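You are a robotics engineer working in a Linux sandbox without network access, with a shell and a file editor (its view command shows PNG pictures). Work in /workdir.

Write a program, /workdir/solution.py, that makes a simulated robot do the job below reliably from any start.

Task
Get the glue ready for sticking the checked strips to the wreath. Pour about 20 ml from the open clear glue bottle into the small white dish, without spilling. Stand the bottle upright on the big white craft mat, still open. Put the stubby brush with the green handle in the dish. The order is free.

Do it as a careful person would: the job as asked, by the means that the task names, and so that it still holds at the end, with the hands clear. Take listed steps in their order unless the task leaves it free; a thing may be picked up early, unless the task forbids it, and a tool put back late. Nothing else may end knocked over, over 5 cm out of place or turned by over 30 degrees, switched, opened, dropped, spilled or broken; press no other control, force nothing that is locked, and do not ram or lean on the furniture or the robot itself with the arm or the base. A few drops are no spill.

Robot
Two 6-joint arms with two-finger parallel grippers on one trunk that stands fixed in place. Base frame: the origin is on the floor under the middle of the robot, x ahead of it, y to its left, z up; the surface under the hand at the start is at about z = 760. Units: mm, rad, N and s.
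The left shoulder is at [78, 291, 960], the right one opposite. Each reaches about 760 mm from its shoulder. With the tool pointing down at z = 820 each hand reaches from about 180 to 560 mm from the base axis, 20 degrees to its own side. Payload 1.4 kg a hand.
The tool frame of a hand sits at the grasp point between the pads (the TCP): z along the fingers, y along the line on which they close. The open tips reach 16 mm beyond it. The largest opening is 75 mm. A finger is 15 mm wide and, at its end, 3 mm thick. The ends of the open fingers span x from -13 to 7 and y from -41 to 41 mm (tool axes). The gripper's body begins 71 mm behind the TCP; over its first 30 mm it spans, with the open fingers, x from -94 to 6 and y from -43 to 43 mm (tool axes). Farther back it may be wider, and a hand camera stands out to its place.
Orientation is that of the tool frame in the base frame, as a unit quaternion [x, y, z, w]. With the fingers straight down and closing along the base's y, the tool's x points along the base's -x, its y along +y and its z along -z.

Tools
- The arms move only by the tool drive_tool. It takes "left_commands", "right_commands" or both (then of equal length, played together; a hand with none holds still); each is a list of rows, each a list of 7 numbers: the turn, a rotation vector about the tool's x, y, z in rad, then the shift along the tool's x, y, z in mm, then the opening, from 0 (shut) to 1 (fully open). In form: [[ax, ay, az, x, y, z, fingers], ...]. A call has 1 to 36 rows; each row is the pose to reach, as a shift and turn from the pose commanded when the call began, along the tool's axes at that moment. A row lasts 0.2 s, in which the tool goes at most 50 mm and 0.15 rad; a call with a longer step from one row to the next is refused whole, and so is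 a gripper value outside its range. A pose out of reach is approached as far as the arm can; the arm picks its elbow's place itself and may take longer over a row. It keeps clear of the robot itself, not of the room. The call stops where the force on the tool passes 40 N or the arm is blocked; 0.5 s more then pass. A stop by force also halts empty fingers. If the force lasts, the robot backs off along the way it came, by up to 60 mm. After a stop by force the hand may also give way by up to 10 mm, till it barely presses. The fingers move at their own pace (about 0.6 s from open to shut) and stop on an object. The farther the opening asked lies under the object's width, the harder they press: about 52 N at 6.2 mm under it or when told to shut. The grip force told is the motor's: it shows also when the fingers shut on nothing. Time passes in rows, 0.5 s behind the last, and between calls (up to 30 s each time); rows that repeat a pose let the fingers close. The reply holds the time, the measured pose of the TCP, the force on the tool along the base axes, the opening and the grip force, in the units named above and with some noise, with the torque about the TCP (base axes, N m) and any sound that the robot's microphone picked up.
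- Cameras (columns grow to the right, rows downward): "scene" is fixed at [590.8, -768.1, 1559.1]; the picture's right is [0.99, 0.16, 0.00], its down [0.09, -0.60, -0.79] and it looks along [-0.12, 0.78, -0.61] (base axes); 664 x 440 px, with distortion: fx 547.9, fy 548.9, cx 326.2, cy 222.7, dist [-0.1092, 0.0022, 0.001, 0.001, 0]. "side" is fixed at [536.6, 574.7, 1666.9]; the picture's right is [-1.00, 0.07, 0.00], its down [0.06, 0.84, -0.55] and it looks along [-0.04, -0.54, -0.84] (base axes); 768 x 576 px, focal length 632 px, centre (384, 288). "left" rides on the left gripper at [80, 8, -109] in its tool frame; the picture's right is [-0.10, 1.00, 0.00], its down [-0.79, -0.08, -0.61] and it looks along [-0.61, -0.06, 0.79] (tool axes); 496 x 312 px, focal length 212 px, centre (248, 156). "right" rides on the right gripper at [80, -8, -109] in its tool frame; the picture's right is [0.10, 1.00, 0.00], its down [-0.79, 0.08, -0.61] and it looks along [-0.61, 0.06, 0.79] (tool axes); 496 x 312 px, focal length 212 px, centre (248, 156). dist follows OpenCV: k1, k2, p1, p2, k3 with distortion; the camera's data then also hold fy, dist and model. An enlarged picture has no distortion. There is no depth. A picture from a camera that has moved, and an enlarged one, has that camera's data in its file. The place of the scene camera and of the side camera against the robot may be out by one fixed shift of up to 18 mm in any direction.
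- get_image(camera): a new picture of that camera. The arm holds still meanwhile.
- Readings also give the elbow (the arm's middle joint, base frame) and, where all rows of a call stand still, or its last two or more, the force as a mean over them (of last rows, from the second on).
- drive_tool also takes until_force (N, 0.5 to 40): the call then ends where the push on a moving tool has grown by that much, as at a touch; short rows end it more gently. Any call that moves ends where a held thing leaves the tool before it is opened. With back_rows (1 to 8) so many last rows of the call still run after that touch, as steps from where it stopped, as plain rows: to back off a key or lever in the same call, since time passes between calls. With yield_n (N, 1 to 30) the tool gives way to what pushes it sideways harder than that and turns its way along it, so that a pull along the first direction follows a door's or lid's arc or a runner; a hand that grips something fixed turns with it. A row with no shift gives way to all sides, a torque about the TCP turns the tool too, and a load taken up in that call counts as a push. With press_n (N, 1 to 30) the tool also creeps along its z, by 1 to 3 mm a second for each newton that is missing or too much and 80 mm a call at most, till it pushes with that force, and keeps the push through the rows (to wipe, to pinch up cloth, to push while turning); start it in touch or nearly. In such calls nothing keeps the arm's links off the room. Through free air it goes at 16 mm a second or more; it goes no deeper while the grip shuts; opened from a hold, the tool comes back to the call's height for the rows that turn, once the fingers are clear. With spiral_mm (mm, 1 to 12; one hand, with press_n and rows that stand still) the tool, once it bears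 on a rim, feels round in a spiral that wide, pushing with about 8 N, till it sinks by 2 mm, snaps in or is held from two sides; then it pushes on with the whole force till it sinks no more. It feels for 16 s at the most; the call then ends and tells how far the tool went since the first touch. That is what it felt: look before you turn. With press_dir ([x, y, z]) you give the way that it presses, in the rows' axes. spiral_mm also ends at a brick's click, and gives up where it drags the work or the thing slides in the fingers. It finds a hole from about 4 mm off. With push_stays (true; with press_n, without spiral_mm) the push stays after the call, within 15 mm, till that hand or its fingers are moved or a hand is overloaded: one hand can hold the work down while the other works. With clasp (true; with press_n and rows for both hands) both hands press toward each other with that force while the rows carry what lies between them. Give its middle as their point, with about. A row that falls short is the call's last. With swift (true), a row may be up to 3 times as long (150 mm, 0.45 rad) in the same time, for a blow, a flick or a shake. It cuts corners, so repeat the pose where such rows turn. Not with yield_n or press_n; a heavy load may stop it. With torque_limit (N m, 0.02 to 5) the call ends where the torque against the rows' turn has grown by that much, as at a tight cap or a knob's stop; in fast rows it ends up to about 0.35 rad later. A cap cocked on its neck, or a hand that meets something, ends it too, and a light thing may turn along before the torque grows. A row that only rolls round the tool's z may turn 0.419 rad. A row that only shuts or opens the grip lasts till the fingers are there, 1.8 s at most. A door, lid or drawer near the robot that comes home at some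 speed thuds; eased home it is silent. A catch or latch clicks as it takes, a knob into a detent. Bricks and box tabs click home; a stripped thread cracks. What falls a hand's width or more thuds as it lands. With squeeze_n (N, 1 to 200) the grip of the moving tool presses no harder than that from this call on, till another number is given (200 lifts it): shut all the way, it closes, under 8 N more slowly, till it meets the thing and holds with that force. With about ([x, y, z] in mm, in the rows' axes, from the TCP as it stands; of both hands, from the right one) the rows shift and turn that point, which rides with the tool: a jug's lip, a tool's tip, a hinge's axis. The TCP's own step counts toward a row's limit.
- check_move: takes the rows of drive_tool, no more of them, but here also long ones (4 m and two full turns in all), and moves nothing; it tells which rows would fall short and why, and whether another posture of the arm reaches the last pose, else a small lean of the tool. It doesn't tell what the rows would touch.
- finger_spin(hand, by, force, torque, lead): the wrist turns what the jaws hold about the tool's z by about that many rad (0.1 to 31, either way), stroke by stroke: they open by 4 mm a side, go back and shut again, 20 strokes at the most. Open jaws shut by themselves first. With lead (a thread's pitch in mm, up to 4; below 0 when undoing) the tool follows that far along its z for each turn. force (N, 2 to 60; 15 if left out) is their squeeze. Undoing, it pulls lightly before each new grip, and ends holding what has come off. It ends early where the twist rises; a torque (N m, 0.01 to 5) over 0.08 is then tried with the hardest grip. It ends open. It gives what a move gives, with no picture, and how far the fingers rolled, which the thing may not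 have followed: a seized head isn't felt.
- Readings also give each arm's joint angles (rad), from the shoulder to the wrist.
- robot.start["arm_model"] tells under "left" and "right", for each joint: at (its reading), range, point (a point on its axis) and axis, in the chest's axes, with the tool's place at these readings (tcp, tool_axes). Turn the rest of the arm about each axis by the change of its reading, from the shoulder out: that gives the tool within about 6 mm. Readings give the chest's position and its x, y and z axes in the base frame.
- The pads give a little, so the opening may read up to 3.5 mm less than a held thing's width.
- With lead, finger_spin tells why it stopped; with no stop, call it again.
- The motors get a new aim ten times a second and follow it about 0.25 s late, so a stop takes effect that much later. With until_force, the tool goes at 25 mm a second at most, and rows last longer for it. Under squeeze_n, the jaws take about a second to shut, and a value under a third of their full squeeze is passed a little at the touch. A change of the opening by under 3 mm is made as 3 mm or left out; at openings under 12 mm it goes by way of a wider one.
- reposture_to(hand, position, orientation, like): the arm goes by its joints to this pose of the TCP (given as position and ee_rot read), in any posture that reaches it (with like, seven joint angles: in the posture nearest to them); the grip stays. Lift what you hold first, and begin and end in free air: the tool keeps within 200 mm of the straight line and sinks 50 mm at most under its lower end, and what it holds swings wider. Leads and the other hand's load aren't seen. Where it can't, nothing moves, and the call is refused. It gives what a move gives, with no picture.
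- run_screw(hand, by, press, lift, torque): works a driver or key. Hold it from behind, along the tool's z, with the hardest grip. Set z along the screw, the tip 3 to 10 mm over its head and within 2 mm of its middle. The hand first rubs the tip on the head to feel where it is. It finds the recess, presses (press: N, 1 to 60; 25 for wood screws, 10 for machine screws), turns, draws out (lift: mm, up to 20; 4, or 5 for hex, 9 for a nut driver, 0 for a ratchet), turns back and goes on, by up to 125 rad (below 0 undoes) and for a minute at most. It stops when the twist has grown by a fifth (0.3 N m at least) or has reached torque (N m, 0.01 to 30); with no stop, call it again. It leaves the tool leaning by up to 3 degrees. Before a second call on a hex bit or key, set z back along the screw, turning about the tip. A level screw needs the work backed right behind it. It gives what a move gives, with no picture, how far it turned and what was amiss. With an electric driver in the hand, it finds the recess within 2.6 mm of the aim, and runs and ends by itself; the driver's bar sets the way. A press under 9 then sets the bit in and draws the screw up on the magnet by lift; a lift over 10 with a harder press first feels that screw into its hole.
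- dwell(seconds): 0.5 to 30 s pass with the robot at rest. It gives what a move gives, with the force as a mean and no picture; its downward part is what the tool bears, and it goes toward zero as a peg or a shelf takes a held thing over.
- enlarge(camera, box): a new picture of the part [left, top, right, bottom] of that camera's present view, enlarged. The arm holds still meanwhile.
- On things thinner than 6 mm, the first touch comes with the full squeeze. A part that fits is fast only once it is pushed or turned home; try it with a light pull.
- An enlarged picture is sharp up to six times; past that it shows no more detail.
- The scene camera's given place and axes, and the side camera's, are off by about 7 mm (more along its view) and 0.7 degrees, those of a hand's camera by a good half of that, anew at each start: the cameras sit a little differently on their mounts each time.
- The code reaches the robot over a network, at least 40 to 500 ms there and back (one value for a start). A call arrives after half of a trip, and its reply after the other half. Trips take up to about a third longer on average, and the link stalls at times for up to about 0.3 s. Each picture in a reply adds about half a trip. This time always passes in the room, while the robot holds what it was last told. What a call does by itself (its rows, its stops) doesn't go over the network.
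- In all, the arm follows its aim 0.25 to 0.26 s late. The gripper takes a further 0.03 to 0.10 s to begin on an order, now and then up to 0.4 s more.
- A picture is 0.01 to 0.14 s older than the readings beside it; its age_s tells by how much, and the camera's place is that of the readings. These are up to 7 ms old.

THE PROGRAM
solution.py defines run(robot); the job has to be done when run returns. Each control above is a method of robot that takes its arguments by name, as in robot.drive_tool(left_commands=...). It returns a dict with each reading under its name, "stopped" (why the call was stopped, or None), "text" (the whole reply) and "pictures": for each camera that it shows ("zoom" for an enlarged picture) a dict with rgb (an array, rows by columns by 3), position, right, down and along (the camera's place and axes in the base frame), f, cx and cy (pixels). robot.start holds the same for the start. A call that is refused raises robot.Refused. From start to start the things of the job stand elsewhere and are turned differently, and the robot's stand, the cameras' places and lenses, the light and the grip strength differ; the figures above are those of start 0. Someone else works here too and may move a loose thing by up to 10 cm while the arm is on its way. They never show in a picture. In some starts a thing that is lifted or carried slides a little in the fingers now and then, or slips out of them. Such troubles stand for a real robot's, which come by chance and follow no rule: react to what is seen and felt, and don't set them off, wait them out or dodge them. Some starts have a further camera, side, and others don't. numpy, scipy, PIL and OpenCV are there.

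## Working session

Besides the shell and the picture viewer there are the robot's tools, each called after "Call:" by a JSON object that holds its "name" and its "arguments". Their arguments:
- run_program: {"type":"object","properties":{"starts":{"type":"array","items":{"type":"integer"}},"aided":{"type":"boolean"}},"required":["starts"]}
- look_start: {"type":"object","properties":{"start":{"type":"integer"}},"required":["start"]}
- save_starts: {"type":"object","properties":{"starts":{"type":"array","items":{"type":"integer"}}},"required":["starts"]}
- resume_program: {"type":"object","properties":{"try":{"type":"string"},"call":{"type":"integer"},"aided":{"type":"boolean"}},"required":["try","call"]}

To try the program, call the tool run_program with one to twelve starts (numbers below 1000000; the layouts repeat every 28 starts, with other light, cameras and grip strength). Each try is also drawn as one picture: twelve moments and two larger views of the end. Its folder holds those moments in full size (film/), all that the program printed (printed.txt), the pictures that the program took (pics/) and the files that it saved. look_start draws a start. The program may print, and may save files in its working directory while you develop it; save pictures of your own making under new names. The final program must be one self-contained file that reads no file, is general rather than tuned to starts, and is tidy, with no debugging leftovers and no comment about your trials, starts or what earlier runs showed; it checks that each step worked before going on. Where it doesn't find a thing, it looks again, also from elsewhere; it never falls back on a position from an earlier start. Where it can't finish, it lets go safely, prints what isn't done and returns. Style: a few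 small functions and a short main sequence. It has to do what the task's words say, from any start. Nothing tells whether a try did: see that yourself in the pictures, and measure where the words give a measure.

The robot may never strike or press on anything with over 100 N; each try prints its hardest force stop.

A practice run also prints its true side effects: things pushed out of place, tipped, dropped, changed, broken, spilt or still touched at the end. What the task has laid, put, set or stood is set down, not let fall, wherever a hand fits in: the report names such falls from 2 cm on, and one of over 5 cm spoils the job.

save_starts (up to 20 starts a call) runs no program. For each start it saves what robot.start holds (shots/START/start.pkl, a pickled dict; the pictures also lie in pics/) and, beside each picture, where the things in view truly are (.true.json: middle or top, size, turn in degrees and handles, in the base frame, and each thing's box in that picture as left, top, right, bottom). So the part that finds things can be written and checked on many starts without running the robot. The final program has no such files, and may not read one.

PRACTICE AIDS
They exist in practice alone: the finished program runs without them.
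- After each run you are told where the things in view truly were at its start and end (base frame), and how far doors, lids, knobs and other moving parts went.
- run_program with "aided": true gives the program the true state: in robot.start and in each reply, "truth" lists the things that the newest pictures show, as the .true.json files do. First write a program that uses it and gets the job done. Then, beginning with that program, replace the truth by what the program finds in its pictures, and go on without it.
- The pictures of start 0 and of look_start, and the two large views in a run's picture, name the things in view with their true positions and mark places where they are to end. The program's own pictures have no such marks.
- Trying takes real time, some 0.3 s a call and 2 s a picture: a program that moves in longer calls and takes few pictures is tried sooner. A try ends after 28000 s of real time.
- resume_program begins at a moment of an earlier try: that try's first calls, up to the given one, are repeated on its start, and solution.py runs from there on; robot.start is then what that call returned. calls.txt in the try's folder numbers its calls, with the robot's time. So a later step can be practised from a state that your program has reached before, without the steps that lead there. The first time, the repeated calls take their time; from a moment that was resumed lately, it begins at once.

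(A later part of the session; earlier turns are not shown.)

View /workdir/v/a.png

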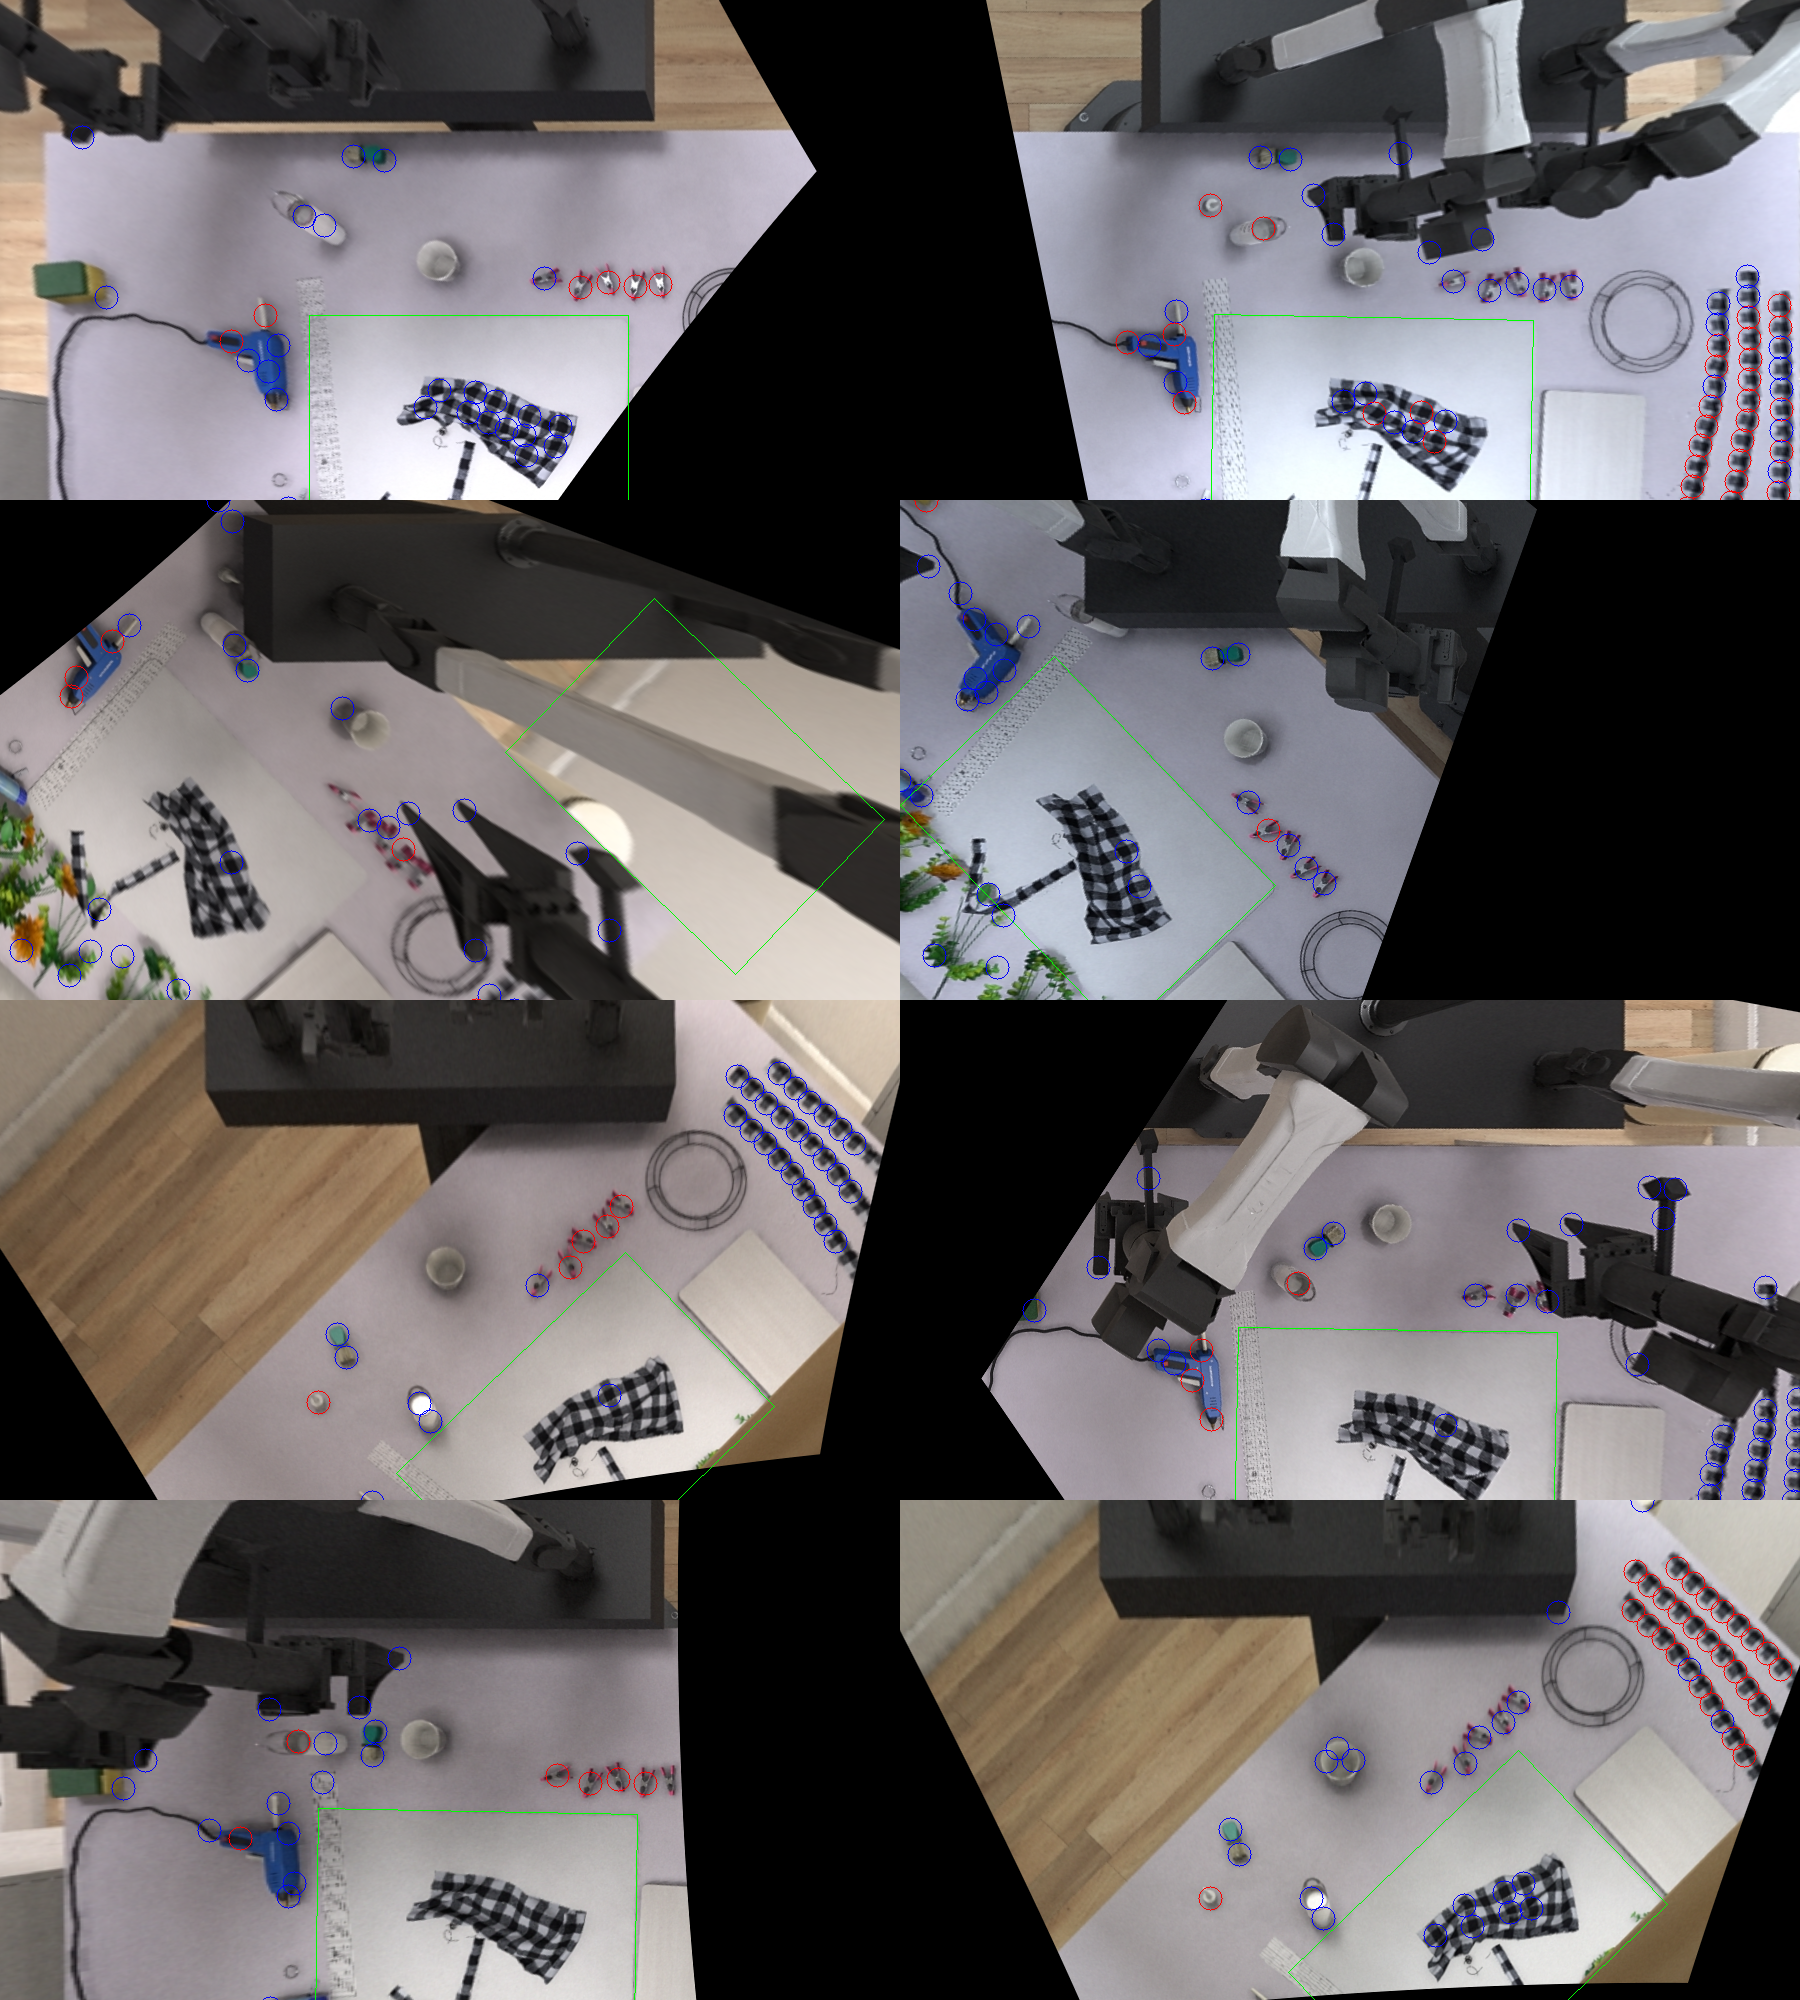

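```bash
cd /workdir && ls -la && cat arm.py && cat see.py
```

```text
total 144
drwxr-xr-x  7 agent agent 4096 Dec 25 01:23 .
drwxr-xr-x 22 root  root  4096 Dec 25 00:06 ..
-rw-r--r--  1 agent agent 2506 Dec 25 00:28 arm.py
-rw-r--r--  1 agent agent  475 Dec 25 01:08 dbg.py
-rw-r--r--  1 agent agent 2664 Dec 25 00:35 exp1.py
-rw-r--r--  1 agent agent 2877 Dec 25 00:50 exp2.py
-rw-r--r--  1 agent agent 1512 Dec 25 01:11 exp3.py
-rw-r--r--  1 agent agent  819 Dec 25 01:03 feat0.py
-rw-r--r--  1 agent agent  918 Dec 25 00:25 geo.py
-rw-r--r--  1 agent agent 1050 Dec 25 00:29 grip_view.py
-rw-r--r--  1 agent agent  790 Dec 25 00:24 kin0.py
-rw-r--r--  1 agent agent 1695 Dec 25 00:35 lib1.py
drwxr-xr-x  2 agent agent 4096 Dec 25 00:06 pics
-rw-r--r--  1 agent agent 1574 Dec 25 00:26 pnp.py
-rw-r--r--  1 agent agent  917 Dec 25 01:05 prof.py
drwxr-xr-x  9 agent agent 4096 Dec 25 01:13 runs
-rw-r--r--  1 agent agent 6086 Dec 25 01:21 see.py
-rw-r--r--  1 agent agent  760 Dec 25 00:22 sheet.py
drwxr-xr-x 42 agent agent 4096 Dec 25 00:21 shots
-rw-r--r--  1 agent agent 5264 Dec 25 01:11 solution.py
drwxr-xr-x  3 agent agent 4096 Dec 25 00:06 start0
-rw-r--r--  1 agent agent 2871 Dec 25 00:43 survey.py
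-rw-r--r--  1 agent agent 1841 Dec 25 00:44 survey2.py
-rw-r--r--  1 agent agent  701 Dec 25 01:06 t1.py
-rw-r--r--  1 agent agent  727 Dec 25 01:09 t2.py
-rw-r--r--  1 agent agent  726 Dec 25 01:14 t3.py
-rw-r--r--  1 agent agent 1417 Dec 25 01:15 t4.py
-rw-r--r--  1 agent agent  867 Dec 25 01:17 t5.py
-rw-r--r--  1 agent agent  535 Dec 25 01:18 t6.py
-rw-r--r--  1 agent agent  813 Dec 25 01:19 t7.py
-rw-r--r--  1 agent agent  654 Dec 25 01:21 t8.py
-rw-r--r--  1 agent agent  714 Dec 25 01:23 t9.py
-rw-r--r--  1 agent agent  671 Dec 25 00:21 truth.py
drwxr-xr-x  2 agent agent 4096 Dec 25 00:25 v
import numpy as np
from scipy.spatial.transform import Rotation as Rot
TABLE=760.
UP=np.array([0,0,1.])
BASE={'left':np.array([60.,300,960]),'right':np.array([60.,-300,960])}
LOW=np.array([-2.5,-1.536,0.035,-1.536,-1.536,-2.059]);HIGH=np.array([2.5,2.059,3.054,1.536,1.536,2.059])
def rot(v): return Rot.from_rotvec(v).as_matrix()
def flat(a): return np.stack([np.cos(a),np.sin(a),0*np.asarray(a)],-1)
def tool_axes(heading,pitch,roll=0.):
    a=np.stack(np.broadcast_arrays(heading,pitch+np.pi/2,roll),-1)
    return Rot.from_euler('ZYZ',a.reshape(-1,3)).as_matrix().reshape(a.shape[:-1]+(3,3))
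def ik(hand,P,R):
    W=P-166.3*R[...,2]-44*R[...,0]-BASE[hand]
    yaw=np.arctan2(W[...,1],W[...,0]);out=flat(yaw);side=flat(yaw+np.pi/2)
    z=R[...,2]
    turn=np.arcsin(np.clip((z*side).sum(-1),-1,1));phi=np.arctan2(-z[...,2],(z*out).sum(-1))
    phi=np.where(phi<-2,phi+2*np.pi,phi)
    r=np.hypot(W[...,0],W[...,1])-20-74*np.cos(phi);h=W[...,2]+74*np.sin(phi)
    c=(r*r+h*h-264**2-252.2**2)/(2*264*252.2)
    bend=np.arccos(np.clip(c,-1,1))
    q2=np.arctan2(r,h)-np.arctan2(252.2*np.sin(bend),264+252.2*np.cos(bend));q3=bend+0.2402
    x0=-np.sin(phi)[...,None]*out-np.cos(phi)[...,None]*UP
    roll=np.arctan2(-(R[...,1]*x0).sum(-1),(R[...,0]*x0).sum(-1))
    q=np.stack([yaw,q2,q3,phi-q2-q3+np.pi/2,turn,roll],-1)
    margin=np.minimum(np.minimum(q-LOW,HIGH-q).min(-1),np.where(np.abs(c)<1,bend-.2,-np.abs(c)))
    return q,margin
def fk(hand,q):
    yaw,q2,q3,q4,turn,roll=np.moveaxis(q,-1,0)
    out=flat(yaw)
    link=lambda a:np.sin(a)[...,None]*out+np.cos(a)[...,None]*UP
    S=BASE[hand]+20*out;E=S+264*link(q2);J=E+252.2*link(q2+q3-.2402);W=J+74*link(q2+q3+q4)
    a=np.stack([yaw,q2+q3+q4,-turn],-1)
    R=(Rot.from_euler('ZYX',a.reshape(-1,3))*Rot.from_rotvec(np.reshape(roll,(-1,1))*UP)).as_matrix().reshape(a.shape[:-1]+(3,3))
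    return W+166.3*R[...,2]+44*R[...,0],R,np.stack([S,E,J,W],-2)
def joints(hand,r):
    q=r[hand+'_joint angles'];s=1 if hand=='right' else -1
    return np.array([s*q[0],q[1],q[3],q[4],s*(np.pi/2-q[5]),s*q[6]])
if __name__=='__main__':
    from truth import *
    np.set_printoptions(precision=3,suppress=True)
    for s in(0,9):
      d=start(s)
      for h in BASE:
        P=np.array(d[h+'_position']);R=Rot.from_quat(d[h+'_ee_rot']).as_matrix()
        q=joints(h,d);print(q,ik(h,P,R),fk(h,q)[0]-P,np.abs(fk(h,q)[1]-R).max(),fk(h,q)[2][1]-d[h+'_elbow'])
    q=np.array([.3,.5,1.5,.4,.6,-1.]);print(ik('left',*fk('left',q)[:2]));print(tool_axes(0,np.pi/2))
import numpy as np,cv2
from arm import *
def project(pic,P):
    d=P-pic['position'];z=np.maximum(d@pic['along'],1)
    x,y=d@pic['right']/z,d@pic['down']/z
    k=pic.get('dist',(0,0));r=np.minimum(x*x+y*y,2);s=1+k[0]*r+k[1]*r*r
    return np.stack([pic['cx']-.5+pic['f']*x*s,pic['cy']-.5+pic.get('fy',pic['f'])*y*s],-1)
def blur(a,s): return cv2.GaussianBlur(a,(0,0),s)
def sample(img,uv,fill=0.):
    flat_uv=uv.reshape(-1,2).astype(np.float32);n=len(flat_uv)
    m=np.resize(flat_uv,(n//1024+1,1024,2))
    out=cv2.remap(img,m,None,cv2.INTER_LINEAR,borderMode=cv2.BORDER_CONSTANT,borderValue=(fill,)*4)
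    return out.reshape(-1,*img.shape[2:])[:n].reshape(uv.shape[:-1]+img.shape[2:])
def shades(pic,s=.7):
    r,g,b=np.moveaxis(np.log(blur(pic['rgb'].astype(np.float32),s)+12),-1,0)
    return (r+g+b)/3,g-(r+b)/2,r-b
def edges(pic,s,eps=.012):
    L,G,_=shades(pic,max(.6,s/2))
    g=[cv2.Sobel(a,cv2.CV_32F,1,0)+1j*cv2.Sobel(a,cv2.CV_32F,0,1) for a in(L/8,blur(G,max(1,s))*3/8)]
    J=sum(a*a for a in g);E=sum(np.abs(a)**2 for a in g)
    J=blur(np.dstack([J.real,J.imag]),s)
    return J/(np.sqrt(blur(E,s)*blur(E,3*s))+(eps/max(1,s/1.2))**2)[...,None]
def arc(radius,height,span,count):
    return np.broadcast_arrays(radius,height,np.radians(span)*(2*np.arange(count)+1-count)/count)
def dish_outline(away,above): return [arc(37.3,28.5,180,36)]
def bottle_outline(away,above):
    turn=np.radians(np.linspace(100,260,17))
    lean=np.arctan2(21-away*np.cos(turn),above-90)
    leans=[.22,.26,.32,.7,.8]
    shoulder=np.interp(lean,leans,[22.5,19.6,18.6,18,12]),np.interp(lean,leans,[82,94,97,98,104.5]),turn
    sides=22.5,np.repeat(np.linspace(8,80,7),2),np.arccos(22.5/np.maximum(away,23))*np.tile([-1,1],7)
    return [shoulder,sides,arc(22.6,64.5,85,14),arc(21.5,1.5,70,6),arc(10.2,116,180,10)]
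def neck_outline(away,above): return [arc(22.5,82,180,24),arc(10.2,116,180,24)]
BOTTLE,DISH,NECK=bottle_outline,dish_outline,neck_outline
def outline(kind,eye,foot):
    v=eye-foot;away=np.hypot(v[:,:1],v[:,1:2])
    parts=[np.broadcast_arrays(*p,away)[:3] for p in kind(away,v[:,2:])]
    r,z,t=np.concatenate(parts,-1);t=t+np.arctan2(v[:,1:2],v[:,:1])
    return foot[:,None]+r[...,None]*flat(t)+z[...,None]*UP,flat(t+np.pi/2)
def fit(field,pic,kind,foot):
    P,T=outline(kind,np.array(pic['position']),foot)
    uv=project(pic,P);t=project(pic,P+.05*T)-uv;t=t[...,0]+1j*t[...,1];t=t*t/np.maximum(np.abs(t)**2,1e-12)
    f=sample(field,uv)
    return -(f[...,0]*t.real+f[...,1]*t.imag)
def grid(centre,half,step):
    ax=[np.arange(-int(h/step),int(h/step)+1)*step for h in half]
    return centre+np.stack(np.meshgrid(*ax,indexing='ij'),-1).reshape(-1,3)
def locate(pic,kind,guess,half,slack):
    best=np.array([guess],float);span=np.array([half,half,slack],float)
    scale=pic['f']/np.linalg.norm(guess+50*UP-pic['position'])
    for step in(4,1.5,.5):
        F=edges(pic,max(1,.4*step*scale))
        G=np.concatenate([grid(b,span,step) for b in best]);s=fit(F,pic,kind,G).mean(1)
        best=G[np.argsort(-s)[:1]];span=np.array([1,1,slack>0])*step*1.6
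    return best[0],s.max()
def moved(pic,R,t=0):
    return {**pic,'position':(pic['position']-t)@R,**{k:np.array(pic[k])@R for k in('right','down','along')}}
from scipy import ndimage
CELL=2.
FLOOR=np.dstack(np.meshgrid(np.arange(-100,1100,CELL),np.arange(-1000,1000,CELL),indexing='ij'))
def top_view(pic,height):
    uv=project(pic,np.dstack([FLOOR,np.full(FLOOR.shape[:2],height)]))
    light,green,warm=np.moveaxis(sample(np.dstack(shades(pic)),uv,np.nan),-1,0)
    near=(np.abs(FLOOR-[450,0])<[250,450]).all(-1)&np.isfinite(light)
    lit=near&(light>np.percentile(light[near],90)-.6)
    bare=lit&(green<np.percentile(green[lit],40))
    base=np.median(ndimage.uniform_filter(np.nan_to_num(green),7)[bare])
    return light-np.median(light[bare]),green-base,warm-np.median(warm[bare])
def find_brush(pic,height=TABLE):
    _,green,warm=top_view(pic,height+7)
    blobs,_=ndimage.label((green>.13)&(warm<-.8*green)&(warm>-2.4*green))
    best=None,0
    for k in np.flatnonzero(np.abs(np.bincount(blobs.ravel())*CELL**2-1300)<900):
        handle=FLOOR[blobs==k].mean(0)
        straw=FLOOR[(warm>.06)&(warm+green>.19)&(warm<3.5*green)&(np.abs(np.linalg.norm(FLOOR-handle,axis=-1)-41)<18)]
        ways=flat(np.radians(np.arange(0,360,5)))[:,:2]
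        gaps=np.linalg.norm(straw-(handle+39*ways)[:,None],axis=-1)
        votes=(gaps<15).sum(1)-.5*((gaps>24)&(gaps<34)).sum(1)
        k=votes.argmax();score=votes[k]*CELL**2/700
        if score>best[1]:
            way=straw[gaps[k]<24].mean(0)-handle
            best=(handle,np.arctan2(way[1],way[0]),np.linalg.norm(way)),score
    return best
def find_specks(pic):
    light,green,_=top_view(pic,TABLE+10)
    white=blur(np.where(light>-.7,np.clip(green,-.01,.045),.045).astype(np.float32),2.5)
    ring=np.abs(np.hypot(*np.ogrid[-16:17,-16:17])-15)<.5
    rise=white-cv2.dilate(white,ring.astype(np.uint8))
    rise2=white-cv2.filter2D(white,-1,ring/ring.sum())
    rise=(rise+2*rise2)/3
    pk=(rise>.015)&(rise==cv2.dilate(rise,np.ones((21,21))))
    return FLOOR[pk],rise[pk]
def find_mat(pic):
    light,green,warm=top_view(pic,TABLE+2)
    pale=blur(np.nan_to_num(green),2)
    seen=(light>-.6)&(np.abs(warm)<.25)&(np.abs(pale)<.09)
    white=np.where(seen,np.clip((pale-.022)/.012,-1,1),0).astype(np.float32)
    small=cv2.resize(white,None,fx=.5,fy=.5,interpolation=cv2.INTER_AREA)
    best=-9,
    ahead=((np.linalg.norm(FLOOR,axis=-1)<900)&(FLOOR[...,0]>250))[::2,::2].astype(np.uint8)
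    for a in range(180):
        M=cv2.getRotationMatrix2D((250,150),a,1);M[1,2]+=100
        turned=cv2.warpAffine(small,M,(500,500))
        box=lambda w,h:cv2.boxFilter(turned,-1,(w,h),normalize=False,borderType=cv2.BORDER_CONSTANT)
        fit=box(159,107)*2-box(175,123)
        fit=np.where(cv2.warpAffine(ahead,M,(500,500))>0,fit,-1e5)
        _,top,_,at=cv2.minMaxLoc(fit)
        if top>best[0]: best=top,a,cv2.invertAffineTransform(M)@[*at,1]
    top,a,(j,i)=best
    centre=FLOOR[0,0]+np.array([i,j])*4+1
    return centre,a,top/(159*107),white
```

```bash
cd /workdir && cat lib1.py exp2.py && cat survey.py && cat truth.py geo.py sheet.py dbg.py
```

```text
def proj(c,P):
    d=np.array(P,float)-c['position']
    x,y=d@c['right']/(d@c['along']),d@c['down']/(d@c['along'])
    if 'dist' in c:
        k=c['dist']; r=x*x+y*y; s=1+k[0]*r+k[1]*r*r
        x,y=x*s,y*s
    return c['cx']+c['f']*x,c['cy']+c.get('fy',c['f'])*y
class Arm:
    def __init__(s,robot,hand):
        s.robot,s.hand=robot,hand;s.read(robot.start);s.P,s.R=s.mP,s.mR;s.grip=1.
    def read(s,r):
        s.r=r;s.mP=np.array(r[s.hand+'_position']);s.mR=Rot.from_quat(r[s.hand+'_ee_rot']).as_matrix()
    def follow(s,Ps,Rs,**kw):
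        for i in range(0,len(Ps),36):
            rows=[[*Rot.from_matrix(s.R.T@R).as_rotvec(),*(s.R.T@(P-s.P)),s.grip] for P,R in zip(Ps[i:i+36],Rs[i:i+36])]
            r=s.robot.drive_tool(**{s.hand+'_commands':np.array(rows).tolist()},**kw);s.read(r)
            extra=[l for l in r['text'].split('\n') if not l.startswith(('left_','right_','chest','time','right joints','left joints'))]
            if extra: print('EXTRA',extra)
            if r['stopped'] or np.linalg.norm(s.mP-Ps[i:i+36][-1])>25:
                print('STOP',r['stopped']);s.P,s.R=s.mP,s.mR;return r
            s.P,s.R=Ps[i:i+36][-1],Rs[i:i+36][-1]
        return r
    def line(s,P,R=None,step=20,turn=.08,**kw):
        R=s.R if R is None else R
        w=Rot.from_matrix(R@s.R.T).as_rotvec();n=int(max(np.linalg.norm(P-s.P)/step,np.linalg.norm(w)/turn))+1
        t=np.arange(1,n+1)[:,None]/n
        return s.follow(s.P+t*(P-s.P),rot(t*w)@s.R,**kw)
    def jmove(s,P,R,step=.06):
        a=ik(s.hand,s.P,s.R)[0];b,m=ik(s.hand,P,R);assert m>0,(b,m)
        n=int(np.abs(b-a).sum()/step/1.5)+1;t=np.arange(1,n+1)[:,None]/n
        return s.follow(*fk(s.hand,a+t*(b-a))[:2])
def run(robot):
    np.set_printoptions(precision=2,suppress=True)
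    T={t['name']:t for t in robot.start['truth']}
    B=np.array(T['tacky glue bottle']['centre']);D=np.array(T['glue dish']['centre'])
    A=Arm(robot,'right');L=Arm(robot,'left');L.jmove(np.array([230,500,1020.]),tool_axes(np.radians(50),np.radians(85)))
    cams=dict(robot.start['pictures'])
    def zoom(cam,P,h=40):
        c=cams[cam];u,v=proj(c,P);H,W=c['rgb'].shape[:2]
        w=h*W/H;u=np.clip(u,w,W-w);v=np.clip(v,h,H-h)
        return robot.enlarge(camera=cam,box=[int(u-w),int(v-h),int(u+w),int(v+h)])
    def tr(r): return [(t['centre'],t['tilt']) for t in r['truth'] if 'bottle'==t['name'][-6:]]
    def look(h=None):
        r=robot.get_image(camera='right');cams['right']=r['pictures']['right'];return r
    zoom('scene',B,37);zoom('side',B,48);zoom('scene',D,37);zoom('side',D,48)
    head=np.radians(100);p=np.radians(48);R=tool_axes(head,p,np.pi);h=62
    G=np.r_[B[:2],TABLE+h]
    A.line(A.P+[60,0,30]);A.jmove(G-60*flat(head)+[0,0,110],R);look()
    A.line(G-70*R[:,2],R);print(A.mP,A.P);look();zoom('right',B,70)
    A.line(G,step=8);print(A.mP,A.P);look();zoom('scene',B,60);zoom('side',B,70)
    A.grip=0;r=A.line(G,squeeze_n=25);print(r['right_gripper_width'],tr(look()));zoom('right',B,70)
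    A.line(G+[0,0,70],step=10);print(A.mP,A.P,tr(look()))
    b=R.T@UP
    best=None
    for psi in np.radians(np.arange(90,271,10)):
        m=min(ik('right',np.r_[D[:2],830]-50*(tool_axes(psi,p+t,np.pi)@b),tool_axes(psi,p+t,np.pi))[1] for t in(.7,1.2,1.7))
        print(np.degrees(psi),m)
    psi=np.radians(140);d=flat(psi)
    def pose(t):
        Q=tool_axes(psi,p+np.radians(t),np.pi);lipz=np.interp(t,[0,40,60,80,100],[945,885,850,822,812])
        L=np.r_[D[:2],lipz+9]-d*np.interp(t,[0,40,60],[45,20,3])
        return L-Q@b*(116-h),Q
    A.jmove(*pose(30));look()
    Ps,Rs=zip(*[pose(t) for t in np.arange(30,60.1,2.5)]);A.follow(Ps,Rs);look()
    zoom('scene',D+[0,0,40],70);zoom('side',D+[0,0,40],90)
    box=[149,0,347,124]
    for t in [70,76,79,82,84,86,86,86,86,88,88,88,88,90,90,90,90,90,90]:
        r=A.line(*pose(t),turn=.03)
        z=robot.enlarge(camera='right',box=[124,0,372,156])
        print(t,r['time'],np.degrees(np.arccos((A.mR@b)[2])).round(2),A.mP-A.P,r['right_ft_force'],tr(z))
        if t in(86,90) and r['time']: zoom('side',D,48)
    look()
    Ps,Rs=zip(*[pose(t) for t in np.arange(90,59,-4)]);A.follow(Ps,Rs)
    robot.enlarge(camera='right',box=[124,0,372,156]);zoom('side',D,48)
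    robot.dwell(seconds=8);robot.enlarge(camera='right',box=[124,0,372,156]);zoom('side',D,48)
    Ps,Rs=zip(*[pose(t) for t in np.arange(60,29,-4)]);A.follow(Ps,Rs);look();zoom('right',D,60)
    A.jmove(G+[0,0,70],R);A.line(G,step=5);A.grip=1;A.line(G);A.line(G-70*R[:,2],step=10);look()
    zoom('scene',B,37);zoom('side',B,48);zoom('side',D,48);zoom('scene',D,37)
from arm import *
from truth import *
np.set_printoptions(precision=2,suppress=True,linewidth=170)
def hand_balls(w):
    f=np.array([[-3,3,10,7],[-5,8,-12,13],[-8,13,-45,17],[-35,10,-40,16],[-65,9,-52,13],[-90,9,-52,12]],float)+[0,w,0,0]
    f=np.r_[f,[[-15,26,-80,22],[-72,26,-80,22]]]
    return np.r_[f,f*[1,-1,1,1],[[-44,0,-115,34],[-44,0,-160,34],[25,0,-113,12],[55,0,-113,12],[88,0,-118,24]]]
def balls(hand,q,held):
    P,R,J=fk(hand,q)
    C=P[...,None,:]+np.einsum('...ij,kj->...ki',R,held[:,:3])
    E,K,W=J[...,1,:],J[...,2,:],J[...,3,:]
    n=np.cross(flat(q[...,0]+np.pi/2),(K-W)/74)
    A=np.stack([W+58*n,K,.7*K+.3*E,.35*K+.65*E,E],-2)
    return np.concatenate([C,A],-2),np.r_[held[:,3],40,42,34,34,45]
def clear(hand,q,held,things):
    C,r=balls(hand,q,held)
    d=np.abs(C-[80,0,863])-[120,410,30]
    bar=np.linalg.norm(np.maximum(d,0),axis=-1)+np.minimum(d.max(-1),0)
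    g=np.minimum(bar,C[...,2]-TABLE)
    g=np.minimum(g,np.hypot(*np.moveaxis(C[...,:2]-BASE[hand][:2],-1,0))-50+1000*(np.arange(len(r))>=len(r)-3))
    for x,y,rad,h in things:
        a=np.hypot(C[...,0]-x,C[...,1]-y)-rad;b=C[...,2]-TABLE-h
        g=np.minimum(g,np.hypot(np.maximum(a,0),np.maximum(b,0))+np.minimum(np.maximum(a,b),0))
    return (g-r).min(-1)
H=np.radians(np.arange(0,360,10))
def rng(ok):
    return ''.join('#' if o else '.' for o in ok)
if __name__=='__main__':
  for s in range(28):
    T=truth(s);B=np.array(T['tacky glue bottle']['centre']);D=np.array(T['glue dish']['centre']);U=np.array(T['stubby brush']['centre']);M=T['craft mat']
    a=np.radians(M['yaw']+90);m=np.array(M['centre']);ex,ey=flat(a),flat(a+np.pi/2)
    cap=m+ex*(350-783)+ey*(-332)
    th=[(*cap[:2],13,38),(*U[:2],35,14)]
    spots=[m-165*ex+y*ey for y in(-180,-90,0,90,180,260)]
    for hand in BASE:
      for pp in(50,):
        p=np.radians(pp);h=62
        R=tool_axes(H,p,np.pi);G=np.r_[B[:2],TABLE+h]+0*flat(H)
        ok=np.ones(36,bool)
        for back in(0,50):
            q,mg=ik(hand,G-back*R[...,2],R);ok&=(mg>.08)&(clear(hand,q,hand_balls(37.5),th+[(*D[:2],38,29)])>12)
        q,mg=ik(hand,G+[0,0,60],R);ok&=mg>.05
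        b=R[0].T@UP
        held=np.r_[hand_balls(22.5),[[*(b*k),23] for k in(-40,-10,15)],[[*(b*45),12]]]
        ok2=np.ones(36,bool)
        for t,lz in((55,75),(75,62),(95,52)):
            R2=tool_axes(H,p+np.radians(t),np.pi);Q=R2@b
            P=np.r_[D[:2],TABLE+lz+8]-Q*(116-h)
            q,mg=ik(hand,P,R2);ok2&=(mg>.08)&(clear(hand,q,held,th+[(*D[:2],38,29)])>6)
        n=0
        for S in spots:
            G=np.r_[S[:2],TABLE+h]+0*flat(H);o=np.ones(36,bool)
            for off in(0*G,-50*R[...,2],0*G+[0,0,50]):
                q,mg=ik(hand,G+off,R);o&=(mg>.08)&(clear(hand,q,hand_balls(37.5),[])>12)
            n+=o.any()
        print(s,hand[0],pp,B[:2],D[:2],'\t',rng(ok),rng(ok2),n,'OK' if ok.any() and ok2.any() and n else '')
import json,glob,pickle,numpy as np
def truth(s):
    T={}
    for f in sorted(glob.glob(f'/workdir/shots/{s}/pics/*.true.json')):
        for t in json.load(open(f))['things']:
            T.setdefault(t['name'],t)
    return T
def start(s): return pickle.load(open(f'/workdir/shots/{s}/start.pkl','rb'))
if __name__=='__main__':
  for s in range(40):
    T=truth(s); d=start(s)
    print(s,list(d['pictures']), 'L',d['left_position'],'R',d['right_position'], d['chest position'])
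    for n in ['tacky glue bottle','glue dish','stubby brush','craft mat','glue bottle cap']:
        t=T.get(n)
        if t: print('    ',n,t['centre'],t['size'],t['yaw'],t['foot_top_z'])
import numpy as np,cv2,json
np.set_printoptions(precision=2,suppress=True,linewidth=170)
def cam(f):
    c={k:(np.array(v) if isinstance(v,list) else v) for k,v in json.load(open(f[:-4]+'.json')).items()}
    c['rgb']=cv2.imread(f)[:,:,::-1].copy()
    return c
def proj(c,P):
    d=np.array(P,float)-c['position']
    z=d@c['along'];x,y=d@c['right']/z,d@c['down']/z
    if 'dist' in c:
        k=c['dist']; r=x*x+y*y; s=1+k[0]*r+k[1]*r*r+k[4]*r**3
        x,y=x*s+2*k[2]*x*y+k[3]*(r+2*x*x),y*s+k[2]*(r+2*y*y)+2*k[3]*x*y
    return np.stack([c['cx']+c['f']*x,c['cy']+c.get('fy',c['f'])*y],-1)
def ray(c,u,v):
    x,y=(u-c['cx'])/c['f'],(v-c['cy'])/c.get('fy',c['f'])
    if 'dist' in c:
        x,y=cv2.undistortPoints(np.array([[[x,y]]],float),np.eye(3),np.array(c['dist'],float))[0,0]
    return c['along']+x*c['right']+y*c['down']
def onz(c,u,v,z):
    r=ray(c,u,v);return c['position']+r*(z-c['position'][2])/r[2]
import cv2,numpy as np,sys
def sheet(files,out,cols,scale=1.0,labels=None):
    ims=[cv2.imread(f) if isinstance(f,str) else f for f in files]
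    ims=[cv2.resize(i,None,fx=scale,fy=scale,interpolation=cv2.INTER_AREA if scale<1 else cv2.INTER_CUBIC) for i in ims]
    h=max(i.shape[0] for i in ims); w=max(i.shape[1] for i in ims)
    rows=(len(ims)+cols-1)//cols
    S=np.zeros((rows*h,cols*w,3),np.uint8)
    for k,i in enumerate(ims):
        r,c=divmod(k,cols); S[r*h:r*h+i.shape[0],c*w:c*w+i.shape[1]]=i
        if labels: cv2.putText(S,str(labels[k]),(c*w+4,r*h+16),0,0.55,(0,255,255),2)
    cv2.imwrite(out,S)
if __name__=='__main__':
    sheet(sys.argv[4:],sys.argv[1],int(sys.argv[2]),float(sys.argv[3]),[f.split('/')[-1][:-4] for f in sys.argv[4:]])
from see import *
from geo import cam
from sheet import sheet
def draw(pic,kind,foot,k=2,text=''):
    im=cv2.resize(pic['rgb'][...,::-1].copy(),None,fx=k,fy=k,interpolation=cv2.INTER_CUBIC)
    for f in np.atleast_2d(foot):
        P,T=outline(kind,np.array(pic['position']),f[None])
        for u in project(pic,P)[0]: cv2.circle(im,tuple(((u+.5)*k-.5).round().astype(int).tolist()),1,(0,0,255),-1)
    cv2.putText(im,text,(4,im.shape[0]-8),0,.5,(0,255,0),1)
    return im
```

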